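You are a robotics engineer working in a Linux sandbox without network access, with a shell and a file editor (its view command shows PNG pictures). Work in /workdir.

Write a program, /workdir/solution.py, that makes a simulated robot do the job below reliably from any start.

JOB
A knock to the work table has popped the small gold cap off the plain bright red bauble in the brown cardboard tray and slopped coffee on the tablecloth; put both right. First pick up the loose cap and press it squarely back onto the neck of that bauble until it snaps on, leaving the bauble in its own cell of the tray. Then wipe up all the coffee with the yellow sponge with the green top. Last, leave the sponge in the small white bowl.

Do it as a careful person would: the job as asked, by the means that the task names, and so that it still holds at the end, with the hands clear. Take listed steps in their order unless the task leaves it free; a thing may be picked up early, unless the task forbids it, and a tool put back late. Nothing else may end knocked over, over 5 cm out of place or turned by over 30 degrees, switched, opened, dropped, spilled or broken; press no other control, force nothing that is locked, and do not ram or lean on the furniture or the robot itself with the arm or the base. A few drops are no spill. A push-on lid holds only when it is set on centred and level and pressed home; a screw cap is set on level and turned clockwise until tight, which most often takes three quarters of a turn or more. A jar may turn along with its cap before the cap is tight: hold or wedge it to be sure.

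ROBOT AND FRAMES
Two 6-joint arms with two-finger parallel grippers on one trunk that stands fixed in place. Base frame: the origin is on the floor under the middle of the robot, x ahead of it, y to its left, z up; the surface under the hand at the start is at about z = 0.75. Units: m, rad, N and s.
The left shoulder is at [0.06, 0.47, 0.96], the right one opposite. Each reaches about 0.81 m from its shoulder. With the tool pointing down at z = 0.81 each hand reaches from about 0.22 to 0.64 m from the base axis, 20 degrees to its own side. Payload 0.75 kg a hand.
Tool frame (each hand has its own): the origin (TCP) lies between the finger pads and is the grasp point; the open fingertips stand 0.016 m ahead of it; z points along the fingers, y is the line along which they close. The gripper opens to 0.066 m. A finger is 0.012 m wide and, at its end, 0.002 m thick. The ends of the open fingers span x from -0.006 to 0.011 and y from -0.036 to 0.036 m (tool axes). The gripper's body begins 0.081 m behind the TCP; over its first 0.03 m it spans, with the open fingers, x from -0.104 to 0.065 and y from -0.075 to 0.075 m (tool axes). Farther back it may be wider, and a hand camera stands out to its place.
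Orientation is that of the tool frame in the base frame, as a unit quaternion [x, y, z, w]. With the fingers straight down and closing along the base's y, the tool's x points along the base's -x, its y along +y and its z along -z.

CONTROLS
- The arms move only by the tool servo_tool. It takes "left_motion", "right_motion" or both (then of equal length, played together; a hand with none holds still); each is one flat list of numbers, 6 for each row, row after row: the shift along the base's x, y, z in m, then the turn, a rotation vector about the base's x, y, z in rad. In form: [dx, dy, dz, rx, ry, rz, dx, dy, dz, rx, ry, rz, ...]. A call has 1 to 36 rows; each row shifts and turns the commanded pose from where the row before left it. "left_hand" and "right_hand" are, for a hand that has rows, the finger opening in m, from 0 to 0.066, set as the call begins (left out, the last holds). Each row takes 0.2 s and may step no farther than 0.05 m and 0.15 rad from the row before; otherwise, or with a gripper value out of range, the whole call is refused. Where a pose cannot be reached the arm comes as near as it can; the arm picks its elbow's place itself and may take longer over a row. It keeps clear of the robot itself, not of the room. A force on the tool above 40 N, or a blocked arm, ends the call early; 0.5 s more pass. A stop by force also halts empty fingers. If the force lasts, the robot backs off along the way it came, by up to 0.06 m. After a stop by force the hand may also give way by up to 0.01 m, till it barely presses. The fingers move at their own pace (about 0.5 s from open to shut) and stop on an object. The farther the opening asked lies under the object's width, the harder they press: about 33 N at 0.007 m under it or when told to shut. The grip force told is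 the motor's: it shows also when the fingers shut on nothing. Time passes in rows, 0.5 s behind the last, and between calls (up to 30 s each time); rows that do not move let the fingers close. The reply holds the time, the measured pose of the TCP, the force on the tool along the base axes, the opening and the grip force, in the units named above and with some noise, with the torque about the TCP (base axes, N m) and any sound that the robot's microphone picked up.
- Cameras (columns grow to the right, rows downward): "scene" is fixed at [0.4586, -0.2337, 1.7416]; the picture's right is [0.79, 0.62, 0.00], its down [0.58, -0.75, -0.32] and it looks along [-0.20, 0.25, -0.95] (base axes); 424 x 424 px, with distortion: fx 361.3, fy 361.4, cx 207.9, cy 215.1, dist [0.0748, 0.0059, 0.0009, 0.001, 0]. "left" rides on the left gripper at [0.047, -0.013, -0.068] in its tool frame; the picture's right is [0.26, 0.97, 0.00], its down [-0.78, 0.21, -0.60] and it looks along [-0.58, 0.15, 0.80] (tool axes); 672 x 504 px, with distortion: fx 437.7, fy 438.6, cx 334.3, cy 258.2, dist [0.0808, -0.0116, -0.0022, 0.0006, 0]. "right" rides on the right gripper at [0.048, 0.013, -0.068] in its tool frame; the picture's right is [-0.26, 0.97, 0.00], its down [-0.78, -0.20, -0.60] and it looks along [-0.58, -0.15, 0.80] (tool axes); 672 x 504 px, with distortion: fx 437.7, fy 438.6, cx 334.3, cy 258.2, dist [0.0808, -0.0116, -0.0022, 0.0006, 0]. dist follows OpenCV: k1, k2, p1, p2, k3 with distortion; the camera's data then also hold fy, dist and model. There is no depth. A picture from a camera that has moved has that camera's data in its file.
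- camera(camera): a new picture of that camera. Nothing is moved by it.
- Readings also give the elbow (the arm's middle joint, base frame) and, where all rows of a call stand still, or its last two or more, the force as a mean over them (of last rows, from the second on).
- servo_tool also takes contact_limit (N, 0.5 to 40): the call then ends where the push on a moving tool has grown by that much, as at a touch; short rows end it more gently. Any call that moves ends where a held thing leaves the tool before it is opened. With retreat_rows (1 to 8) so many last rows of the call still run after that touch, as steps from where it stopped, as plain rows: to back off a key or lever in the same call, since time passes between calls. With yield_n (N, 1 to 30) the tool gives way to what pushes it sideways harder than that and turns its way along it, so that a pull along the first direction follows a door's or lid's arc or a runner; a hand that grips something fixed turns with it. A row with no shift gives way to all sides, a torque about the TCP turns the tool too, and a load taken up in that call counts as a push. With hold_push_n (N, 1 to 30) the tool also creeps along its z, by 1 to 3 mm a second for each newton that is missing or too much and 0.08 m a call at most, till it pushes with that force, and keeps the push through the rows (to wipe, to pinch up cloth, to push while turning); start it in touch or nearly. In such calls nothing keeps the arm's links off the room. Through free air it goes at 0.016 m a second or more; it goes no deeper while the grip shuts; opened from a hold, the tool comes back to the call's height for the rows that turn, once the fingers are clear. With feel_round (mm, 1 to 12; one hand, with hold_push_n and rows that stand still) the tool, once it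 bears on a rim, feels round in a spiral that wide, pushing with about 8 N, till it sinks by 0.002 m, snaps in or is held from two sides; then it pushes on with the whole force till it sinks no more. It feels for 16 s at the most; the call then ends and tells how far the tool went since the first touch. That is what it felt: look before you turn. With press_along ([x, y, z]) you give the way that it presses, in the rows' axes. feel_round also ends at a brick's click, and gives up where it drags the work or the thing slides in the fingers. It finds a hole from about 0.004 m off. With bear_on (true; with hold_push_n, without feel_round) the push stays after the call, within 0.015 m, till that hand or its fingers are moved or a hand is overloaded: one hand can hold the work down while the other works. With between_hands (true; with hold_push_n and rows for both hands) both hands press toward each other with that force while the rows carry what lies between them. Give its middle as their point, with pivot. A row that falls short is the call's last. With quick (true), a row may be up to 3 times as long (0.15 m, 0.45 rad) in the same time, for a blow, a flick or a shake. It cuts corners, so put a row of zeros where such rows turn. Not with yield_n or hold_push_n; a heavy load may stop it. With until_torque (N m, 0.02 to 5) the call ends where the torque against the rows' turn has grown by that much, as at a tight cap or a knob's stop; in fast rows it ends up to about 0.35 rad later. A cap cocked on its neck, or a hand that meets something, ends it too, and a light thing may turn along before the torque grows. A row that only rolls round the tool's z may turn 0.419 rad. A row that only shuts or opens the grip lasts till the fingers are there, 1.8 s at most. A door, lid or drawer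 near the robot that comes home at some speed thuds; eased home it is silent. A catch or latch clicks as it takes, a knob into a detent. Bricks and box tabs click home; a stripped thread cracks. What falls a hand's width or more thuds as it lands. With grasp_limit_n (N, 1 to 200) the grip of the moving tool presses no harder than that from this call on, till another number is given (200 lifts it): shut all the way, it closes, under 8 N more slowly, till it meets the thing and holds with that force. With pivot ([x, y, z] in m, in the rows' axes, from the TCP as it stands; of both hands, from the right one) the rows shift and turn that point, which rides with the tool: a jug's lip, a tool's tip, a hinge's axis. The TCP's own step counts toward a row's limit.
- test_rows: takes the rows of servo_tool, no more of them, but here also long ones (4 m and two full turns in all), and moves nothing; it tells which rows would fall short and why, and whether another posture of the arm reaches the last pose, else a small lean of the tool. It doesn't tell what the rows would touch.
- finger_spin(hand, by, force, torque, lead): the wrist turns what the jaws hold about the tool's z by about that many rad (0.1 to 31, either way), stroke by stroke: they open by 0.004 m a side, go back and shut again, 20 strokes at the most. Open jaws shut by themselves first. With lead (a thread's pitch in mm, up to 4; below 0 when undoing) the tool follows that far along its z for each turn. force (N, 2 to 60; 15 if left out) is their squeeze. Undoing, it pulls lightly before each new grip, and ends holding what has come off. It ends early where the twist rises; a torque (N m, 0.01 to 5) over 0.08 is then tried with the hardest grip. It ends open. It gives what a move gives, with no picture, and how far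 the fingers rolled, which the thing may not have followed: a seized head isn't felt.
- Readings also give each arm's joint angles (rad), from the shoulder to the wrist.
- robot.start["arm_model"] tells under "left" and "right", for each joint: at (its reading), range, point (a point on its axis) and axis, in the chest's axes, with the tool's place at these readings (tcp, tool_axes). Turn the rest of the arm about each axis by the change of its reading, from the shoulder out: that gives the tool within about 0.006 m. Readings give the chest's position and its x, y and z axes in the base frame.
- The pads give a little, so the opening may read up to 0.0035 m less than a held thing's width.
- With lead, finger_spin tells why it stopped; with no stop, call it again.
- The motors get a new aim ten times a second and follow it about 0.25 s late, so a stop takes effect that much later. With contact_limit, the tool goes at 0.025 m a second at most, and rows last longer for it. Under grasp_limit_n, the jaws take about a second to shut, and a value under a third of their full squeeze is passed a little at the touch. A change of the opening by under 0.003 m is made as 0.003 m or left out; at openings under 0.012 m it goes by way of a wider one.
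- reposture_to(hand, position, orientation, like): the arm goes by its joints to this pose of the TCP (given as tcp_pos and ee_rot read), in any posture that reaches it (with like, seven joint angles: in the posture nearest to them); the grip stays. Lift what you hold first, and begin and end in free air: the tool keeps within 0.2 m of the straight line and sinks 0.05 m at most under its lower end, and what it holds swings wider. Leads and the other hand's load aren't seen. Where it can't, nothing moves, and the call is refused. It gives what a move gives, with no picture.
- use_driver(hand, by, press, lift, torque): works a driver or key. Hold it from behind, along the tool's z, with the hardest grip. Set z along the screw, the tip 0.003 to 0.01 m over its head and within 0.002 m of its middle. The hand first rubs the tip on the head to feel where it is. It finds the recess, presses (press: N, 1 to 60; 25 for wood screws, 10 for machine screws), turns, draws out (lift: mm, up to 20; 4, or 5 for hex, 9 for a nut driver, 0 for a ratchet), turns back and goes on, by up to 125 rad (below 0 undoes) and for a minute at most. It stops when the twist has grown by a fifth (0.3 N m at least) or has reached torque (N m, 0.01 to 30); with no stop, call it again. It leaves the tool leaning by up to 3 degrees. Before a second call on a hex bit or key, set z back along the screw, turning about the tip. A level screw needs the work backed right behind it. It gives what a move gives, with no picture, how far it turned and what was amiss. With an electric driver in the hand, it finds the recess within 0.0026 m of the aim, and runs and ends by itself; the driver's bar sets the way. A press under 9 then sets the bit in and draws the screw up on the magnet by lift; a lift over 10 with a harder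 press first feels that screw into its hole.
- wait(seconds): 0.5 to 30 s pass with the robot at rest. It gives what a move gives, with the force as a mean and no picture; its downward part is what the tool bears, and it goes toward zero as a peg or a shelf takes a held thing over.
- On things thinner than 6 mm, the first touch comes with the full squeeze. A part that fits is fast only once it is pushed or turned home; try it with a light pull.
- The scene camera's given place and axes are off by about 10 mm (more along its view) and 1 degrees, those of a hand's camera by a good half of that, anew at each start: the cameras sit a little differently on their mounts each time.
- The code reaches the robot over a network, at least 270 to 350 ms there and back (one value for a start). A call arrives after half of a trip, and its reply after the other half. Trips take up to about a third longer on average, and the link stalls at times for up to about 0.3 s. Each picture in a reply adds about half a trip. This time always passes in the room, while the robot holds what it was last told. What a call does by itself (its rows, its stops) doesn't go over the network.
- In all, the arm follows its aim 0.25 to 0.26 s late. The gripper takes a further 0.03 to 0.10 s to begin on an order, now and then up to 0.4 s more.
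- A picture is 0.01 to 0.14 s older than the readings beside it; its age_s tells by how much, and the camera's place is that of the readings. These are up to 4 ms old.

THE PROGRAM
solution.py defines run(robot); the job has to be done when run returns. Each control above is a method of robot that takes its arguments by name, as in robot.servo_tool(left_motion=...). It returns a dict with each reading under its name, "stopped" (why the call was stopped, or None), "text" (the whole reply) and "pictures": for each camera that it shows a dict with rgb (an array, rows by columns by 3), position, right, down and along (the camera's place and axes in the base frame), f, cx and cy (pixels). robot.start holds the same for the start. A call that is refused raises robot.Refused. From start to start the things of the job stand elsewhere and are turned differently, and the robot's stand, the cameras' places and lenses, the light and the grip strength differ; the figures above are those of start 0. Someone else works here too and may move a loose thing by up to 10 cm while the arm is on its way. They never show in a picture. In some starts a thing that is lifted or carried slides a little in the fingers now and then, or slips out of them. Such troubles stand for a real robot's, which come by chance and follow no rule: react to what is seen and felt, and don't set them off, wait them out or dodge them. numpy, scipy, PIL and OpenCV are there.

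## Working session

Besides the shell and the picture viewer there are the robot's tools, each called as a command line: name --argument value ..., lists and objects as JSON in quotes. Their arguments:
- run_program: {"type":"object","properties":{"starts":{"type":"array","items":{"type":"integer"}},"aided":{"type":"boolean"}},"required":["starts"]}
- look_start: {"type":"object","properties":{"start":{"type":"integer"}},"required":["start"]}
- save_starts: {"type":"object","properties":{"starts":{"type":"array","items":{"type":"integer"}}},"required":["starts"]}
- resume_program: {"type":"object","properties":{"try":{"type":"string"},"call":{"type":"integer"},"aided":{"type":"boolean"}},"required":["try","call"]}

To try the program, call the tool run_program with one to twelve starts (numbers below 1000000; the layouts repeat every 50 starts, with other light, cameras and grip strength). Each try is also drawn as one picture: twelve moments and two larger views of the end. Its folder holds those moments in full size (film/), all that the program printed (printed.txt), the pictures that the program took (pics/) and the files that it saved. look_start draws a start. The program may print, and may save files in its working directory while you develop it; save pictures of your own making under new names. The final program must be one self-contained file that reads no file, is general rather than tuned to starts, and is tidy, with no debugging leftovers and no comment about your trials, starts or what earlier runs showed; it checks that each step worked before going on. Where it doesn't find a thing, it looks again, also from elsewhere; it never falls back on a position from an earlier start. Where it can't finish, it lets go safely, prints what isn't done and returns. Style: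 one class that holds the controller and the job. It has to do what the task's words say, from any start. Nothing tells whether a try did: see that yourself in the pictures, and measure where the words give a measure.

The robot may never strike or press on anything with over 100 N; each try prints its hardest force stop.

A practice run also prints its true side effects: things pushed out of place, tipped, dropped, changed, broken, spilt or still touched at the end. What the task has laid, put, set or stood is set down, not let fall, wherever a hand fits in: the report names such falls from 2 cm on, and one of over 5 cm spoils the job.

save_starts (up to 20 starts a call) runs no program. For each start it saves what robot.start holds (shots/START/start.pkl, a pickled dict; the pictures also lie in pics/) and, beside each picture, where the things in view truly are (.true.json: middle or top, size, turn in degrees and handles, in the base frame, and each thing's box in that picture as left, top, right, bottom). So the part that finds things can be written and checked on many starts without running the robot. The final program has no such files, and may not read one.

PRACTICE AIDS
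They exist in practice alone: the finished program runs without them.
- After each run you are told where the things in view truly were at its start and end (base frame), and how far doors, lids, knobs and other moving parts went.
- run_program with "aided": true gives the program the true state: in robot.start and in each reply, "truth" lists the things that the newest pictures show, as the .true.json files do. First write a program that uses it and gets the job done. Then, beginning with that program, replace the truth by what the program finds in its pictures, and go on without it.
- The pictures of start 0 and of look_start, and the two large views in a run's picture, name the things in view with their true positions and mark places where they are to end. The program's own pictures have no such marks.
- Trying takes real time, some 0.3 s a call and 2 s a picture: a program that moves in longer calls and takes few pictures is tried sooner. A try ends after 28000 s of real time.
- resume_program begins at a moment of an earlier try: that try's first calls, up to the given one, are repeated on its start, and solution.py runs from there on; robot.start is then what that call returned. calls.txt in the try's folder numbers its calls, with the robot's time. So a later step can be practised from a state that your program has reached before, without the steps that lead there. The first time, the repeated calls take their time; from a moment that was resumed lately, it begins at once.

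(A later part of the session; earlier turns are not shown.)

```bash
cd /workdir && cat src/00_head.py src/05_init.py src/10_geom.py src/15_arm.py
```

```text
"""Cap the red bauble, wipe up the coffee and leave the sponge in the bowl."""
from itertools import chain, cycle
from types import SimpleNamespace

import cv2
import numpy as np
from scipy.ndimage import binary_closing, binary_fill_holes, gaussian_filter, map_coordinates
from scipy.optimize import least_squares
from scipy.spatial import cKDTree
from scipy.spatial.transform import Rotation

UP = np.array([0.0, 0.0, 1.0])
AHEAD = np.array([1.0, 0.0, 0.0])
NOWHERE = np.zeros(3)
DOWNWARD = np.diag([-1.0, 1.0, -1.0])
CROSSWISE = np.array([[0.0, 1.0, 0.0], [1.0, 0.0, 0.0], [0.0, 0.0, -1.0]])
JOINTS = [0, 1, 3, 4, 5, 6]
TABLE_Z = 0.75

# The fingers in the tool frame; y counts outward from a pad's face.
TIP = np.array([0.0036, 0.0, 0.016])
FINGER_EDGES = (
    ((0.0095, 0.0042, 0.0110), (0.0142, 0.0142, -0.0120)),
    ((0.0072, -0.0001, 0.0160), (0.0000, -0.0001, 0.0160)),
    ((-0.0020, 0.0001, 0.0140), (-0.0129, 0.0031, -0.0160)),
)
PLAY = np.array([0.003, 0.015, 0.009, 0.003, 0.005, 0.003])
STIFFNESS = np.array([120.0, 200.0, 260.0, 40.0, 37.0, 40.0])
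OPEN = 0.066
REACH = 0.59
WRIST = 0.2
STRETCH = 0.6
TRAVEL_Z = 0.88
OUTLOOKS = ((0.28, 0.45), (0.28, 0.3), (0.4, 0.3), (0.4, 0.15), (0.28, 0.15), (0.28, 0.0), (0.4, 0.0))

CAP_RADIUS = 0.008
CAP_HEIGHT = 0.0085
PETAL_RADIUS = 0.009
PETAL_DROP = 0.003
BALL_RADIUS = 0.030
BALL_Z = 0.784
NECK_RISE = 0.035
CROWN_RISE = 0.033
NECK_RADIUS = 0.0066
BORE_RADIUS = 0.00615
AIMS = 0.0001 * np.array([(-11, 2, 0), (-11, 3, 0), (-7, 2, 0), (-11, 2, 0), (-15, 3, 0), (-11, 6, 0), (-11, -1, 0)])
SPONGE = (0.093, 0.0632, 0.032)
SPONGE_CORNER = 0.008
SPONGE_HOLD = 0.008
SQUEEZE = 0.030
OVERHANG = 0.024
BOWL_RADIUS = 0.050
BOWL_HEIGHT = 0.049
BOWL_LEEWAY = 0.066


class Job:
    """The controller of both arms and the steps of the job."""

    def __init__(self, robot):
        self.robot = robot
        self.now = dict(robot.start)
        self.arms = {hand: self.make_arm(hand) for hand in ("left", "right")}
        self.ball = self.arms["left"].tcp
        self.cap = None
        self.aims = cycle(AIMS)
        self.table = None
        self.bowl = None
        self.is_top = self.is_green
        self.sponge_handled = False
        self.snapped = False

    def run(self):
        steps = {"the cap is not on the bauble": self.cap_bauble,
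                 "the coffee is not all wiped up": self.wipe_up,
                 "the sponge is not in the bowl": self.stow_sponge,
                 "the hands are not clear": self.clear_hands}
        undone = []
        for failure, step in steps.items():
            try:
                step()
            except (RuntimeError, ValueError, cv2.error, self.robot.Refused) as trouble:
                undone.append(f"{failure} ({trouble})")
        print("Not done: " + "; ".join(undone) if undone else "Done: cap on, coffee wiped up, sponge in the bowl.")

    def clear_hands(self):
        """Set down on bare cloth whatever is still held, and stand aside."""
        for hand, arm in self.arms.items():
            if arm.laden:
                self.lose_aim(hand)
                self.set_down(hand, self.pose(hand)[0])
            self.stand_aside(hand)

    def make_arm(self, hand):
        start = self.robot.start
        model, chest = start["arm_model"][hand], np.array(start["chest position"])
        position, axes = self.reading(hand)
        view = self.as_view(start["pictures"][hand])
        mount = (axes.T @ view.axes, (view.eye - position) @ axes)
        return SimpleNamespace(
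            zero=np.array(model["at"])[JOINTS], points=np.array(model["point"])[JOINTS] + chest,
            hinges=self.unit(np.array(model["axis"])[JOINTS]), tcp=np.array(model["tcp"]) + chest,
            tool=Rotation.from_matrix(np.array(model["tool_axes"]).T).as_matrix(),
            aim=(position, axes), lag=np.c_[np.zeros(6), PLAY],
            doubt=np.tile(np.diag([0.008, 0.002]) ** 2, (6, 1, 1)),
            given_mount=mount, mount=mount, mount_views=[], fix=np.eye(3), laden=False)

    # ------------------------------------------------------------ geometry

    @staticmethod
    def turn(vector):
        return Rotation.from_rotvec(vector).as_matrix()

    @staticmethod
    def turn_of(matrix):
        return Rotation.from_matrix(matrix).as_rotvec()

    @staticmethod
    def unit(vector):
        vector = np.asarray(vector, float)
        return vector / np.maximum(np.linalg.norm(vector, axis=-1, keepdims=True), 1e-12)

    def swing(self, source, goal):
        """The shortest turn that takes one direction to another."""
        source, goal = self.unit(source), self.unit(goal)
        axis = np.cross(source, goal)
        return self.turn(self.unit(axis) * np.arctan2(np.linalg.norm(axis), source @ goal))

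    def ring(self, centre, axis, radius, count=48):
        angle = np.linspace(0, 2 * np.pi, count, endpoint=False)
        flat = np.c_[np.cos(angle), np.sin(angle), np.zeros(count)]
        return centre + radius * flat @ self.swing(UP, axis).T

    @staticmethod
    def as_view(picture):
        lens = np.array([[picture["f"], 0, picture["cx"]],
                         [0, picture.get("fy", picture["f"]), picture["cy"]], [0, 0, 1.0]])
        axes = np.array([picture["right"], picture["down"], picture["along"]], float).T
        return SimpleNamespace(rgb=np.asarray(picture["rgb"]), lens=lens,
                               dist=np.array(picture.get("dist", np.zeros(5)), float),
                               axes=Rotation.from_matrix(axes).as_matrix(),
                               eye=np.array(picture["position"], float))

    @staticmethod
    def pixels(view, points):
        local = (np.asarray(points, float) - view.eye) @ view.axes
        depth = np.maximum(local[..., 2], 1e-3)
        x, y = np.clip(local[..., 0] / depth, -2, 2), np.clip(local[..., 1] / depth, -2, 2)
        k1, k2, p1, p2, k3 = view.dist
        r2 = x * x + y * y
        bounded = np.minimum(r2, 2.0)
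        gain = 1 + bounded * (k1 + bounded * (k2 + bounded * k3))
        bent = np.stack([x * gain + 2 * p1 * x * y + p2 * (r2 + 2 * x * x),
                         y * gain + 2 * p2 * x * y + p1 * (r2 + 2 * y * y)], -1)
        return bent * np.diag(view.lens)[:2] + view.lens[:2, 2]

    def rays(self, view, pixels):
        flat = cv2.undistortPoints(np.array(pixels, float).reshape(-1, 1, 2), view.lens, view.dist)[:, 0]
        return self.unit(np.c_[flat, np.ones(len(flat))]) @ view.axes.T

    @staticmethod
    def sample(image, pixels):
        return map_coordinates(image, [pixels[..., 1], pixels[..., 0]], order=1, mode="nearest")

    @staticmethod
    def in_picture(view, pixels, margin=0):
        rows, columns = view.rgb.shape[:2]
        return np.all((pixels >= margin) & (pixels <= [columns - 1 - margin, rows - 1 - margin]), axis=-1)

    def seek_edges(self, image, pixels, normals, reach):
        """Where the image rises most steeply along each normal, and how steeply."""
        steps = np.arange(-reach - 1.5, reach + 1.51, 0.25)
        profile = self.sample(image, pixels[:, None] + steps[None, :, None] * normals[:, None])
        slope = np.gradient(profile, 0.25, axis=1)
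        peak = np.where(np.abs(steps) <= reach, slope, -np.inf).argmax(1)
        steepest = slope[np.arange(len(peak)), peak]
        weight = np.maximum(slope - 0.5 * steepest[:, None], 0) * (np.abs(steps - steps[peak, None]) <= 1.5)
        offset = (weight * steps).sum(1) / np.maximum(weight.sum(1), 1e-9)
        return pixels + offset[:, None] * normals, steepest

    def outward(self, outline):
        """The outward normals of a closed, convex outline."""
        along = np.roll(outline, -1, 0) - np.roll(outline, 1, 0)
        normals = self.unit(along[:, ::-1] * [1, -1])
        return normals * np.sign(np.sum(normals * (outline - outline.mean(0))))

    @staticmethod
    def blobs(mask, least, gap=3):
        """The connected parts of a mask as lists of pixels, the largest first."""
        kernel = cv2.getStructuringElement(cv2.MORPH_ELLIPSE, (gap, gap))
        joined = cv2.morphologyEx(mask.astype(np.uint8), cv2.MORPH_CLOSE, kernel)
        count, labels, stats, _ = cv2.connectedComponentsWithStats(joined)
        order = sorted(range(1, count), key=lambda i: -stats[i, 4])
        return [np.argwhere(labels == i)[:, ::-1].astype(float) for i in order if stats[i, 4] >= least]

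    # ------------------------------------------------------------- the arms

    def reading(self, hand):
        return (np.array(self.now[hand + "_tcp_pos"], float),
                Rotation.from_quat(self.now[hand + "_ee_rot"]).as_matrix())

    def pose(self, hand):
        """The fingertips' middle and the tool's axes, with the lean that the camera has shown."""
        position, axes = self.reading(hand)
        axes = self.arms[hand].fix @ axes
        return position + axes @ TIP, axes

    def opening(self, hand):
        return self.now[hand + "_grip_width"]

    def forward(self, arm, angles):
        rotation, shift, hinges, points = np.eye(3), np.zeros(3), [], []
        for hinge, point, angle in zip(arm.hinges, arm.points, angles - arm.zero):
            hinge, point = rotation @ hinge, rotation @ point + shift
            step = self.turn(hinge * angle)
            rotation, shift = step @ rotation, step @ (shift - point) + point
            hinges.append(hinge)
            points.append(point)
        position = rotation @ arm.tcp + shift
        jacobian = np.vstack([np.cross(hinges, position - np.array(points)).T, np.array(hinges).T])
        return position, rotation @ arm.tool, jacobian

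    def inverse(self, arm, position, axes, angles):
        for _ in range(12):
            here, facing, jacobian = self.forward(arm, angles)
            error = np.r_[position - here, self.turn_of(axes @ facing.T)]
            if np.abs(error).max() < 1e-6:
                break
            step = np.linalg.solve(jacobian.T @ jacobian + 1e-6 * np.eye(6), jacobian.T @ error)
            angles = angles + np.clip(step, -0.3, 0.3)
        return angles

    def joints(self, hand):
        coarse = np.array(self.now[hand + "_joint angles"], float)[JOINTS]
        return self.inverse(self.arms[hand], *self.reading(hand), coarse)

    def send(self, hand, aims, **options):
        """Play a list of commanded poses; False if the robot ended the call early."""
        arm = self.arms[hand]
        rows = []
        for position, axes in aims:
            step = np.r_[position - arm.aim[0], self.turn_of(axes @ arm.aim[1].T)]
            parts = 1 + int(max(np.linalg.norm(step[:3]) / 0.049, np.linalg.norm(step[3:]) / 0.148))
            rows += [step / parts] * parts
            arm.aim = (position, axes)
        for first in range(0, len(rows), 36):
            motion = [float(value) for value in np.ravel(rows[first:first + 36])]
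            self.now.update(self.robot.servo_tool(**{hand + "_motion": motion}, **options))
            self.snapped |= "snap" in self.now["text"].partition("heard:")[2]
            if self.now["stopped"]:
                self.lose_aim(hand)
                return False
        return True

    def lose_aim(self, hand):
        """After a stop the commanded pose is known only to lie near the tool."""
        arm = self.arms[hand]
        arm.aim = self.forward(arm, self.joints(hand) + arm.lag[:, 0])[:2]
        arm.doubt[:, 0, 0] += 0.012 ** 2

    def steer(self, hand, path, learn=True, rest=True, **options):
        """Lead the joints along a path, each command ahead of its joint by that joint's friction."""
        arm = self.arms[hand]
        first = before = self.joints(hand)
        lead, aims = np.zeros(6), []
        for angles in path:
            lead, before = np.clip(lead + (angles - before) / 0.0007, -1, 1), angles
            aims.append(self.forward(arm, angles + arm.lag[:, 0] + lead * arm.lag[:, 1])[:2])
        if rest:
            aims += [aims[-1]] * 3 + [self.forward(arm, path[-1] + arm.lag[:, 0])[:2]]
        if not self.send(hand, aims, **options):
            return False
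        travel = np.abs(path[-1] - first).max()
        arm.doubt += np.diag([0.0002 + 0.03 * travel, 0.0001 + 0.002 * travel]) ** 2
        for joint, miss in enumerate(path[-1] - self.joints(hand)):
            if learn and rest and abs(lead[joint]) > 0.9 and abs(miss) < 0.1:
                sense, doubt = np.array([1.0, lead[joint]]), arm.doubt[joint]
                gain = doubt @ sense / (sense @ doubt @ sense + (0.0018 + 0.01 * travel) ** 2)
                arm.lag[joint] += gain * miss
                doubt -= np.outer(gain, sense @ doubt)
        arm.lag = np.c_[np.clip(arm.lag[:, 0], -0.08, 0.08), np.clip(arm.lag[:, 1], 0.3 * PLAY, 1.8 * PLAY)]
        return True

    def follow(self, hand, poses, **options):
        """Lead the fingertips through poses, as near to them as the elbow stays bent."""
        arm, path = self.arms[hand], [self.joints(hand)]
        for tip, axes in poses:
            position, facing = tip - axes @ TIP, arm.fix.T @ axes
            wrist = position - WRIST * facing[:, 2] - arm.points[1]
            position -= self.unit(wrist) * max(np.linalg.norm(wrist) - STRETCH, 0)
            path.append(self.inverse(arm, position, facing, path[-1]))
        return self.steer(hand, path[1:], **options)

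    def line(self, start, goal, step):
        """Poses along a straight way that begins and ends gently."""
        shift, turn = goal[0] - start[0], self.turn_of(goal[1] @ start[1].T)
        count = 2 + int(max(np.linalg.norm(shift) / step, np.linalg.norm(turn) / 0.09))
        shares = (1 - np.cos(np.pi * np.arange(1, count + 1) / count)) / 2
        return [(start[0] + share * shift, self.turn(share * turn) @ start[1]) for share in shares]

    def move(self, hand, tip, axes=None, step=0.025, **options):
        start = self.pose(hand)
        goal = (np.array(tip, float), start[1] if axes is None else axes)
        return self.follow(hand, self.line(start, goal, step), **options)

    def settle(self, hand, tip, axes, tolerance, tries=5, **options):
        """Move again and again till the fingertips rest near enough to a place."""
        for _ in range(tries):
            if not self.move(hand, tip, axes, **options):
                return False
            if np.linalg.norm(self.pose(hand)[0] - tip) < tolerance:
                break
        return True

    def travel(self, hand, tip, axes=DOWNWARD, **options):
        """Go up, across above everything on the table, and down; a load that only shifts doesn't end the way."""
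        goal = (np.array(tip, float), axes)
        for _ in range(4):
            stops = [self.pose(hand), goal]
            if np.linalg.norm((goal[0] - stops[0][0])[:2]) > 0.02:
                stops[1:1] = [(np.r_[place[:2], TRAVEL_Z], facing) for place, facing in stops if place[2] < TRAVEL_Z]
            poses = [pose for leg in zip(stops, stops[1:]) for pose in self.line(*leg, 0.025)]
            if self.follow(hand, poses, **options):
                return
            if "left the tool" not in self.now["stopped"]:
                break
        raise RuntimeError("the arm was stopped on its way")

    def point(self, hand, offset):
        """The place of a point that rides with the fingertips, and how each joint moves it."""
        arm = self.arms[hand]
        position, axes, jacobian = self.forward(arm, self.joints(hand))
        lever = arm.fix @ axes @ (TIP + offset)
        return position + lever, jacobian[:3] + np.cross(jacobian[3:].T, lever).T

    def dip(self, hand, offset, height, learn=False, **options):
        """Raise or lower a point by the shoulder alone, so that friction holds the other joints still."""
        angles = self.joints(hand)
        place, jacobian = self.point(hand, offset)
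        change = np.eye(6)[1] * (height - place[2]) / jacobian[2, 1]
        return self.steer(hand, [angles + share * change for share in (0.25, 0.5, 0.75, 1)], learn=learn, **options)

    def press(self, hand, force):
        """Push against a force: each joint is asked for as much more as its share of that force bends it."""
        arm = self.arms[hand]
        bend = -force @ self.point(hand, NOWHERE)[1] / STIFFNESS
        bend[1] += arm.lag[1, 1] if force.any() else 0
        goal = self.forward(arm, self.joints(hand) + arm.lag[:, 0] + bend)[:2]
        return self.send(hand, self.line(arm.aim, goal, 1.0))

    def outreach(self, hand, place):
        """The level way from the shoulder to a place."""
        return (place - self.arms[hand].points[1]) * [1, 1, 0]

    def within(self, hand, place, reach):
        way = self.outreach(hand, place)
        return place - self.unit(way) * max(np.linalg.norm(way) - reach, 0)

    def grip(self, hand, opening, force=None):
        options = {hand + "_hand": float(opening)}
        if force:
            options["grasp_limit_n"] = force
        self.send(hand, [self.arms[hand].aim] * (7 if force else 3), **options)
        return self.opening(hand)

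    def let_go(self, hand, opening=OPEN):
        self.grip(hand, opening)
        self.arms[hand].laden = False

    def look(self, camera):
        return self.placed(self.robot.camera(camera=camera)["pictures"][camera], camera)

    def placed(self, picture, camera):
        """A picture with the best known place of its camera."""
        view = self.as_view(picture)
        if camera in self.arms:
            axes, eye = self.arms[camera].given_mount
            view.read_tool = view.axes @ axes.T
            view.tcp = view.eye - view.read_tool @ eye
            view.opening = self.opening(camera)
            self.relocate(view, camera)
        return view

    def relocate(self, view, hand):
        arm = self.arms[hand]
        view.tool = arm.fix @ view.read_tool
        view.axes = view.tool @ arm.mount[0]
        view.eye = view.tcp + view.tool @ arm.mount[1]
```

```bash
cd /workdir && cat src/20_calib.py src/25_plan.py src/38_seek.py
```

```text
    # --------------------------------------------------------- calibration

    def finger_edges(self, opening, count=16):
        """Points on the fingers' outlines in the tool frame, and the way that each edge runs."""
        points, ways = [], []
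        for side in (-1, 1):
            for (start, end), sense in zip(FINGER_EDGES, (-1, 1, 1)):
                edge = (np.linspace(start, end, count) + [0, opening / 2, 0]) * [1, side, 1]
                points.append(edge)
                ways.append(np.tile(self.unit(edge[-1] - edge[0]) * sense * side, (count, 1)))
        return np.vstack(points), np.vstack(ways)

    def fit_mount(self, views, axes, eye):
        """The place of a hand camera in its tool frame, from the dark fingers in its pictures."""
        greys = [gaussian_filter(view.rgb.mean(2), 0.7) for view in views]
        edges = [self.finger_edges(view.opening) for view in views]

        def camera(error):
            return SimpleNamespace(lens=views[0].lens, dist=views[0].dist,
                                   axes=self.turn(error[:3]) @ axes, eye=eye + error[3:])

        def outline(error, points, ways):
            spots = self.pixels(camera(error), points)
            along = self.unit(self.pixels(camera(error), points + 1e-4 * ways) - spots)
            return spots, along[:, ::-1] * [-1, 1]

        error = np.zeros(6)
        for step, span, gap in ((0.0015, 13, 5.0), (0.0005, 4, 2.5)):
            shifts = error[3:] + step * (np.indices((2 * span + 1,) * 3).reshape(3, -1).T - span)
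            score = -np.sum((shifts / 0.006) ** 2, axis=1) * 0.002
            for grey, (points, ways) in zip(greys, edges):
                shade = gaussian_filter(np.log(np.clip(grey, 45, 110)), gap / 2)
                normals = outline(error, points[::3], ways[::3])[1]
                spots = self.pixels(camera(np.zeros(6)), points[::3] - shifts[:, None])
                rise = self.sample(shade, spots + gap * normals) - self.sample(shade, spots - gap * normals)
                score += rise.mean(1) / len(views)
            error[3:] = shifts[score.argmax()]
        for reach in (5, 3, 2):
            found = []
            for grey, (points, ways) in zip(greys, edges):
                spots, normals = outline(error, points, ways)
                spots, steep = self.seek_edges(grey, spots, normals, reach)
                keep = steep > 8
                found.append((points[keep], spots[keep], normals[keep]))
            points, spots, normals = (np.vstack(part) for part in zip(*found))

            def misfit(guess):
                off = np.sum((self.pixels(camera(guess), points) - spots) * normals, axis=1)
                return np.r_[off, guess[:3] * 40, guess[3:] * 20]

            error = least_squares(misfit, error, loss="soft_l1", f_scale=0.3, x_scale=0.005).x
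        share = np.sum(np.abs(misfit(error)[:-6]) < 0.7) / sum(len(edge[0]) for edge in edges)
        return camera(error).axes, camera(error).eye, share

    def learn_mount(self, hand, view):
        """Refine the camera's place on its hand with one more picture of the empty fingers."""
        arm = self.arms[hand]
        if len(arm.mount_views) < 3 and not arm.laden:
            arm.mount_views.append(view)
            axes, eye, share = self.fit_mount(arm.mount_views, *arm.given_mount)
            if share > 0.3:
                arm.mount = (axes, eye)
            else:
                arm.mount_views.pop()
            self.relocate(view, hand)

    def learn_lean(self, hand, view):
        """Correct the tool's read orientation by the upright and level edges in a picture."""
        vertical = self.find_vertical(view)
        if vertical and vertical.doubt < 0.015:
            self.arms[hand].fix = self.swing(vertical.up, UP) @ self.arms[hand].fix
            self.relocate(view, hand)

    def finger_mask(self, view, margin=4):
        """The pixels that the hand's own fingers may hide."""
        mask = np.zeros(view.rgb.shape[:2], np.uint8)
        corners = []
        for (start, end) in (FINGER_EDGES[0], FINGER_EDGES[2]):
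            start, end = np.array(start), np.array(end)
            corners += [start + (end - start) * (z - start[2]) / (end[2] - start[2]) for z in (TIP[2], -0.045)]
        corners += [corners[0] * [1, 0, 1], corners[1] * [1, 0.2, 1], corners[3] + [0, 0.03, 0]]
        corners = np.array(corners)
        corners = np.linspace(corners[:, None], corners[None], 12).reshape(-1, 3)
        for side in (-1, 1):
            points = (corners + [0, view.opening / 2, 0]) * [1, side, 1]
            spots = self.pixels(view, view.tcp + points @ view.tool.T)
            cv2.fillConvexPoly(mask, cv2.convexHull(np.round(spots).astype(np.int32)), 1)
        return cv2.dilate(mask, np.ones((2 * margin + 1,) * 2, np.uint8)) > 0

    def find_vertical(self, view):
        """The true upward direction in the view's frame, from the edges of box-shaped things."""
        grey = cv2.undistort(cv2.cvtColor(view.rgb, cv2.COLOR_RGB2GRAY), view.lens, view.dist)
        clear = cv2.undistort(np.uint8(~self.finger_mask(view)), view.lens, view.dist)
        clear = cv2.erode(clear, np.ones((9, 9), np.uint8), borderValue=0) * 1.0
        grey = (255 * np.sqrt(cv2.GaussianBlur(grey, (0, 0), 0.6) / 255.0)).astype(np.uint8)
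        lines = cv2.createLineSegmentDetector().detect(grey)[0]
        if lines is None:
            return None
        ends = lines.reshape(-1, 2, 2).astype(float)
        length = np.linalg.norm(ends[:, 1] - ends[:, 0], axis=1)
        keep = (length > 22) & (self.sample(clear, ends.mean(1)) == 1)
        ends, length = ends[keep], length[keep]
        if len(ends) < 8:
            return None
        rays = np.concatenate([(ends - view.lens[:2, 2]) / np.diag(view.lens)[:2], np.ones((len(ends), 2, 1))], 2)
        normals = self.unit(np.cross(rays[:, 0], rays[:, 1])) @ view.axes.T
        middles = self.unit(rays.mean(1)) @ view.axes.T
        noise = np.hypot(0.003, 0.3 / length)

        def misfits(frames):
            lever = np.sqrt(np.maximum(1 - (middles @ frames) ** 2, 0.02))
            return np.min(np.abs(normals @ frames) / lever, axis=-1)

        tilts = np.radians(np.indices((17, 17)).reshape(2, -1).T - 8.0)
        tilts = self.turn(np.c_[tilts, np.zeros(len(tilts))])
        best = []
        for yaw in np.radians(np.arange(90.0)):
            frames = tilts @ self.turn(UP * yaw)
            score = np.exp(-0.5 * (misfits(frames) / np.hypot(noise, 0.008)) ** 2) @ length
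            best.append((score.max(), frames[score.argmax()]))
        frame = max(best, key=lambda item: item[0])[1]
        fit = least_squares(lambda turn: misfits(self.turn(turn) @ frame) / noise, np.zeros(3),
                            loss="arctan", f_scale=1.5, x_scale=0.01)
        frame = self.turn(fit.x) @ frame
        agree = misfits(frame) < 2 * noise
        family = np.argmin(np.abs(normals @ frame), axis=1)
        slopes = (np.cross(frame.T[family], normals) / noise[:, None])[agree]
        doubt = np.sqrt(np.trace(np.linalg.inv(slopes.T @ slopes + np.eye(3))[:2, :2]))
        return SimpleNamespace(up=frame[:, 2], doubt=doubt)

    # -------------------------------------------------- finders, from above

    def plan(self, view, height, step=0.002, middle=(0.42, 0.0), reach=(0.30, 0.62)):
        """A picture redrawn on a level plane, in the base's x and y."""
        xs, ys = (np.arange(centre - half, centre + half, step) for centre, half in zip(middle, reach))
        points = np.stack(np.broadcast_arrays(xs[:, None], ys[None], height), -1)
        spots = self.pixels(view, points)
        seen = self.in_picture(view, spots, 2) & ((points - view.eye) @ view.axes[:, 2] > 0.02)
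        if hasattr(view, "tcp"):
            seen &= self.sample(self.finger_mask(view) * 1.0, spots) == 0
        blur = max(0.3, 0.4 * step * view.lens[0, 0] / abs(view.eye[2] - height))
        red, green, blue = (self.sample(channel, spots) for channel in self.colours(view, blur))
        high, low = np.max([red, green, blue], 0), np.min([red, green, blue], 0)
        pale = seen & (high > 0.4) & (low > 0.8 * high)
        _, labels, stats, _ = cv2.connectedComponentsWithStats(np.uint8(pale), connectivity=4)
        cloth = pale & (stats[labels, 4] * step ** 2 > 0.004)
        return SimpleNamespace(points=points, step=step, seen=seen, red=red, green=green, blue=blue, high=high,
                               cloth=cloth)

    @staticmethod
    def widened(plan, mask, margin):
        return cv2.distanceTransform(np.uint8(~mask), cv2.DIST_L2, 5) * plan.step <= margin

    def patches(self, plan, mask, least, gap=0.0):
        """The connected parts of a mask with their holes filled, measured in metres."""
        kernel = cv2.getStructuringElement(cv2.MORPH_ELLIPSE, (1 + 2 * round(gap / plan.step / 2),) * 2)
        joined = cv2.morphologyEx(np.uint8(mask & plan.seen), cv2.MORPH_CLOSE, kernel)
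        count, labels, stats, _ = cv2.connectedComponentsWithStats(np.uint8(binary_fill_holes(joined)))
        found = []
        for label in np.flatnonzero(stats[1:, 4] * plan.step ** 2 >= least) + 1:
            inside = labels == label
            points = plan.points[inside]
            corners = cv2.boxPoints(cv2.minAreaRect(np.float32(points[:, :2]))).astype(float)
            short, long = sorted(np.diff(corners[:3], axis=0), key=np.linalg.norm)
            found.append(SimpleNamespace(
                inside=inside, points=points, area=len(points) * plan.step ** 2,
                centre=np.r_[corners.mean(0), points[0, 2]], way=self.unit(np.r_[long, 0]),
                length=np.linalg.norm(long) + plan.step, width=np.linalg.norm(short) + plan.step))
        return found

    def around(self, plan, patch, near, far):
        return self.widened(plan, patch.inside, far) & ~self.widened(plan, patch.inside, near) & plan.seen

    @staticmethod
    def share(mask, region):
        return np.sum(mask & region) / max(region.sum(), 1)

    def spot_bauble(self, view):
        """Crimson patches of a bauble's size that lie in brown cardboard, the best first."""
        plan = self.plan(view, BALL_Z)
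        red, green, blue = plan.red, plan.green, plan.blue
        crimson = (red > 0.12) & (green < 0.5 * red) & (green - blue < 0.1 * red)
        brown = (red < 0.75) & (green > 0.55 * red) & (blue < 0.85 * red)
        found = []
        for patch in self.patches(plan, crimson, 0.0009, 0.008):
            if 0.04 < patch.length < 0.072 and patch.width > 0.6 * patch.length:
                patch.score = self.share(brown, self.around(plan, patch, 0.004, 0.012))
                found.append(patch)
        return sorted((patch for patch in found if patch.score > 0.3), key=lambda patch: -patch.score * patch.area)

    def spot_cap(self, view):
        """Small gold patches that lie on the bare cloth, the nearest to the bauble first."""
        plan = self.plan(view, TABLE_Z + 0.005, 0.0015)
        yellow = (plan.red + plan.green) / 2 - plan.blue
        gold = (yellow > 0.2 * plan.red + 0.03) & (plan.green > 0.62 * plan.red)
        found = []
        for patch in self.patches(plan, gold, 0.00007, 0.003):
            if 0.010 < patch.length < 0.029 and all(self.share(plan.cloth, self.around(plan, patch, *band)) > 0.5
                                                    for band in ((0.005, 0.012), (0.022, 0.034))):
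                patch.score = np.percentile((yellow - (plan.red - plan.green))[patch.inside], 75)
                found.append(patch)
        return sorted((patch for patch in found if patch.score > 0.1),
                      key=lambda patch: np.linalg.norm(patch.centre - self.ball))

    @staticmethod
    def is_green(red, green, blue):
        return (green > 0.05) & (green > 1.3 * red) & (green > 1.12 * blue)

    @staticmethod
    def is_yellow(red, green, blue):
        return (green > 0.2) & (green > 0.75 * red) & (green < 1.05 * red) & (blue < 0.6 * green)

    def is_sponge(self, *colours):
        return self.is_green(*colours) | self.is_yellow(*colours)

    def spot_sponge(self, view):
        """Patches like the sponge's top, on the cloth or on the bowl, the best first; yellow if it has rolled over."""
        plans = [self.plan(view, floor + SPONGE[2]) for floor in (TABLE_Z, TABLE_Z + BOWL_HEIGHT)]
        found = []
        for colour in (self.is_green, self.is_yellow)[:1 + self.sponge_handled]:
            patches = [patch for plan in plans
                       for patch in self.patches(plan, colour(plan.red, plan.green, plan.blue), 0.003, 0.004)]
            for patch in patches:
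                patch.colour, patch.score = colour, -np.hypot(patch.length - SPONGE[0], patch.width - SPONGE[1])
            found += sorted((patch for patch in patches if patch.score > -0.02), key=lambda patch: -patch.score)
        return found

    def spot_coffee(self, view):
        """Brown patches that lie on the bare cloth, the most coffee-like first."""
        plan = self.plan(view, TABLE_Z)
        red, green, blue = plan.red, plan.green, plan.blue
        brown = (red > 0.2) & (blue < 0.72 * red) & (green > 0.5 * red) & (green < 0.88 * red)
        found = []
        for patch in self.patches(plan, brown, 0.0008, 0.004):
            solid = patch.length < min(0.16, 2.5 * patch.width) and self.share(brown, patch.inside) > 0.55
            if solid and self.share(plan.cloth, self.around(plan, patch, 0.005, 0.015)) > 0.6:
                patch.score = np.percentile((1 - blue / np.maximum(red, 0.01))[patch.inside], 75)
                found.append(patch)
        return sorted((patch for patch in found if patch.score > 0.45), key=lambda patch: -patch.score)

    def spot_stains(self, view, spill):
        """What is left of a spill: places near it that are browner than the cloth around."""
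        plan = self.plan(view, TABLE_Z, 0.002, spill.mean(0)[:2], (0.12, 0.12))
        distance = cKDTree(spill).query(plan.points)[0]
        tint = gaussian_filter(1 - plan.blue / np.maximum(plan.red, 0.05), 0.8)
        tint -= np.median(tint[plan.cloth]) if plan.cloth.any() else 0
        found = self.patches(plan, (tint > 0.035) & (plan.high > 0.25) & (distance < 0.014), 0.00002)
        for patch in found:
            patch.score = tint[patch.inside].max()
        return found

    def spot_bowl(self, view):
        """Empty white discs of the bowl's size that brighten toward their rim all the way round, the best first."""
        plan = self.plan(view, TABLE_Z + BOWL_HEIGHT, 0.0015)
        white = plan.seen & (plan.high > 0.3) & (np.minimum(plan.green, plan.blue) > 0.8 * plan.high)
        shade = np.float32(np.where(white, plan.green, np.nan))

        def shifted(image, spoke):
            return cv2.warpAffine(image, np.c_[np.eye(2), -spoke[1::-1] / plan.step], image.shape[::-1],
                                  borderValue=np.nan)

        spokes = self.ring(NOWHERE, UP, BOWL_RADIUS, 40)
        score, shown = np.zeros((2, *shade.shape))
        for spoke in spokes:
            rim, wall, floor = (shifted(shade, share * spoke) for share in (0.976, 0.88, 0.6))
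            score += np.where(np.isnan(rim + wall + floor), 0, np.clip((rim - wall) / 0.05, -1, 1))
            shown += shifted(np.float32(plan.seen), spoke) > 0.5
        score /= np.maximum(shown, 0.8 * len(spokes))
        found = []
        for patch in self.patches(plan, score > 0.45, 0.0):
            weight = (score[patch.inside] - 0.45) ** 2
            patch.centre, patch.score = weight @ patch.points / weight.sum(), score[patch.inside].max()
            inner = plan.seen & (np.linalg.norm(plan.points - patch.centre, axis=-1) < 0.9 * BOWL_RADIUS)
            within_reach = np.linalg.norm(self.outreach("right", patch.centre)) < REACH + 0.1
            if patch.score > 0.6 and within_reach and self.share(white, inner) > 0.95:
                found.append(patch)
        return sorted(found, key=lambda patch: -patch.score)

    # ------------------------------------------------------------ searching

    def clearance(self, plan, free):
        """How far each place on a plan is from all that is not free."""
        return cv2.distanceTransform(np.uint8(np.pad(free, 1)), cv2.DIST_L2, 5)[1:-1, 1:-1] * plan.step

    def survey(self):
        """A picture from the scene camera with both arms out of its way; it also renews the map of the table."""
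        for hand in self.arms:
            self.stand_aside(hand)
        view = self.look("scene")
        if not any(arm.laden for arm in self.arms.values()):
            self.table = self.plan(view, TABLE_Z)
            for bowl in self.spot_bowl(view)[:1]:
                self.table.cloth &= np.linalg.norm((self.table.points - bowl.centre)[..., :2], axis=-1) > BOWL_RADIUS
        return view

    def bare_spot(self, hand, near, room):
        """The nearest place on the cloth that is in easy reach and has that much room around it."""
        reach = np.linalg.norm(self.outreach(hand, self.table.points), axis=-1)
        clear = self.clearance(self.table, self.table.cloth) * ((reach > 0.22) & (reach < 0.52))
        places = self.table.points[clear >= min(room, clear.max())]
        return places[np.linalg.norm(places - near, axis=1).argmin()]

    def stand_aside(self, hand):
        """Take a hand to its own side; a laden one stays low above bare cloth."""
        side = np.sign(self.arms[hand].points[1, 1])
        place, axes = np.array([0.25, 0.5 * side, 1.03]), DOWNWARD
        if self.arms[hand].laden:
            place = np.r_[self.bare_spot(hand, [0.25, 0.5 * side, TABLE_Z], 0.08)[:2], TRAVEL_Z]
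        if np.linalg.norm(self.pose(hand)[0] - place) > 0.03:
            self.travel(hand, place, axes)

    def set_down(self, hand, near):
        """Put what a hand holds on the bare cloth; gives the place."""
        room, hold = (0.065, 0.001) if hand == "left" else (0.08, SPONGE_HOLD + 0.008)
        place = self.bare_spot(hand, near, room)
        self.travel(hand, place + (hold + 0.02) * UP)
        self.move(hand, place + (hold + 0.006) * UP, DOWNWARD)
        self.dip(hand, NOWHERE, TABLE_Z + hold - 0.003, rest=False)
        if hand == "left":
            self.let_go(hand, 0.035)
        else:
            self.leave_sponge(hand, TABLE_Z + SPONGE[2])
        self.move(hand, place + 0.06 * UP, step=0.012)
        return place

    def look_down_at(self, hand, place, height=0.15, back=0.0):
        """A picture from above, with the place between open fingers or beside shut ones; wide things need room."""
        outward = self.unit(self.outreach(hand, place)) if hand == "right" else AHEAD
        tip = np.r_[place[:2], TABLE_Z + height] - (0.01 + 0.1 * height + back) * outward
        if self.arms[hand].laden:
            tip += 0.02 * outward - 0.075 * np.cross(UP, outward)
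        self.travel(hand, self.within(hand, tip, 0.56), self.facing(outward))
        view = self.look(hand)
        self.learn_mount(hand, view)
        self.learn_lean(hand, view)
        return view

    def facing(self, way):
        """The tool's axes with the fingers down and the camera looking along a level way."""
        return self.turn(np.arctan2(way[1], way[0]) * UP) @ DOWNWARD

    def guesses(self, hand, spot):
        """Where a thing seems to be: by the scene camera, twice, and then by the hand's own from several places."""
        for _ in range(2):
            yield from spot(self.survey())[:2]
        for x, y in OUTLOOKS:
            place = np.array([x, y * np.sign(self.arms[hand].points[1, 1]), TABLE_Z])
            yield from spot(self.look_down_at(hand, place, 0.22))[:1]

    def locate(self, hand, spot, name, guess=None, back=0.0):
        """Bring a hand above a thing; gives the picture from there and the thing's patch in it."""
        known = [] if guess is None else [guess]
        places = chain(known, (patch.centre for patch in self.guesses(hand, spot)))
        for place, height in zip(places, cycle((0.15, 0.16, 0.2, 0.18))):
            for _ in range(3):
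                view = self.look_down_at(hand, place, height, back)
                near = [patch for patch in spot(view) if np.linalg.norm((patch.centre - place)[:2]) < 0.15]
                if not near:
                    break
                if np.linalg.norm((near[0].centre - place)[:2]) < 0.03:
                    return view, near[0]
                place = near[0].centre
        raise RuntimeError(f"the {name} was not found")
```

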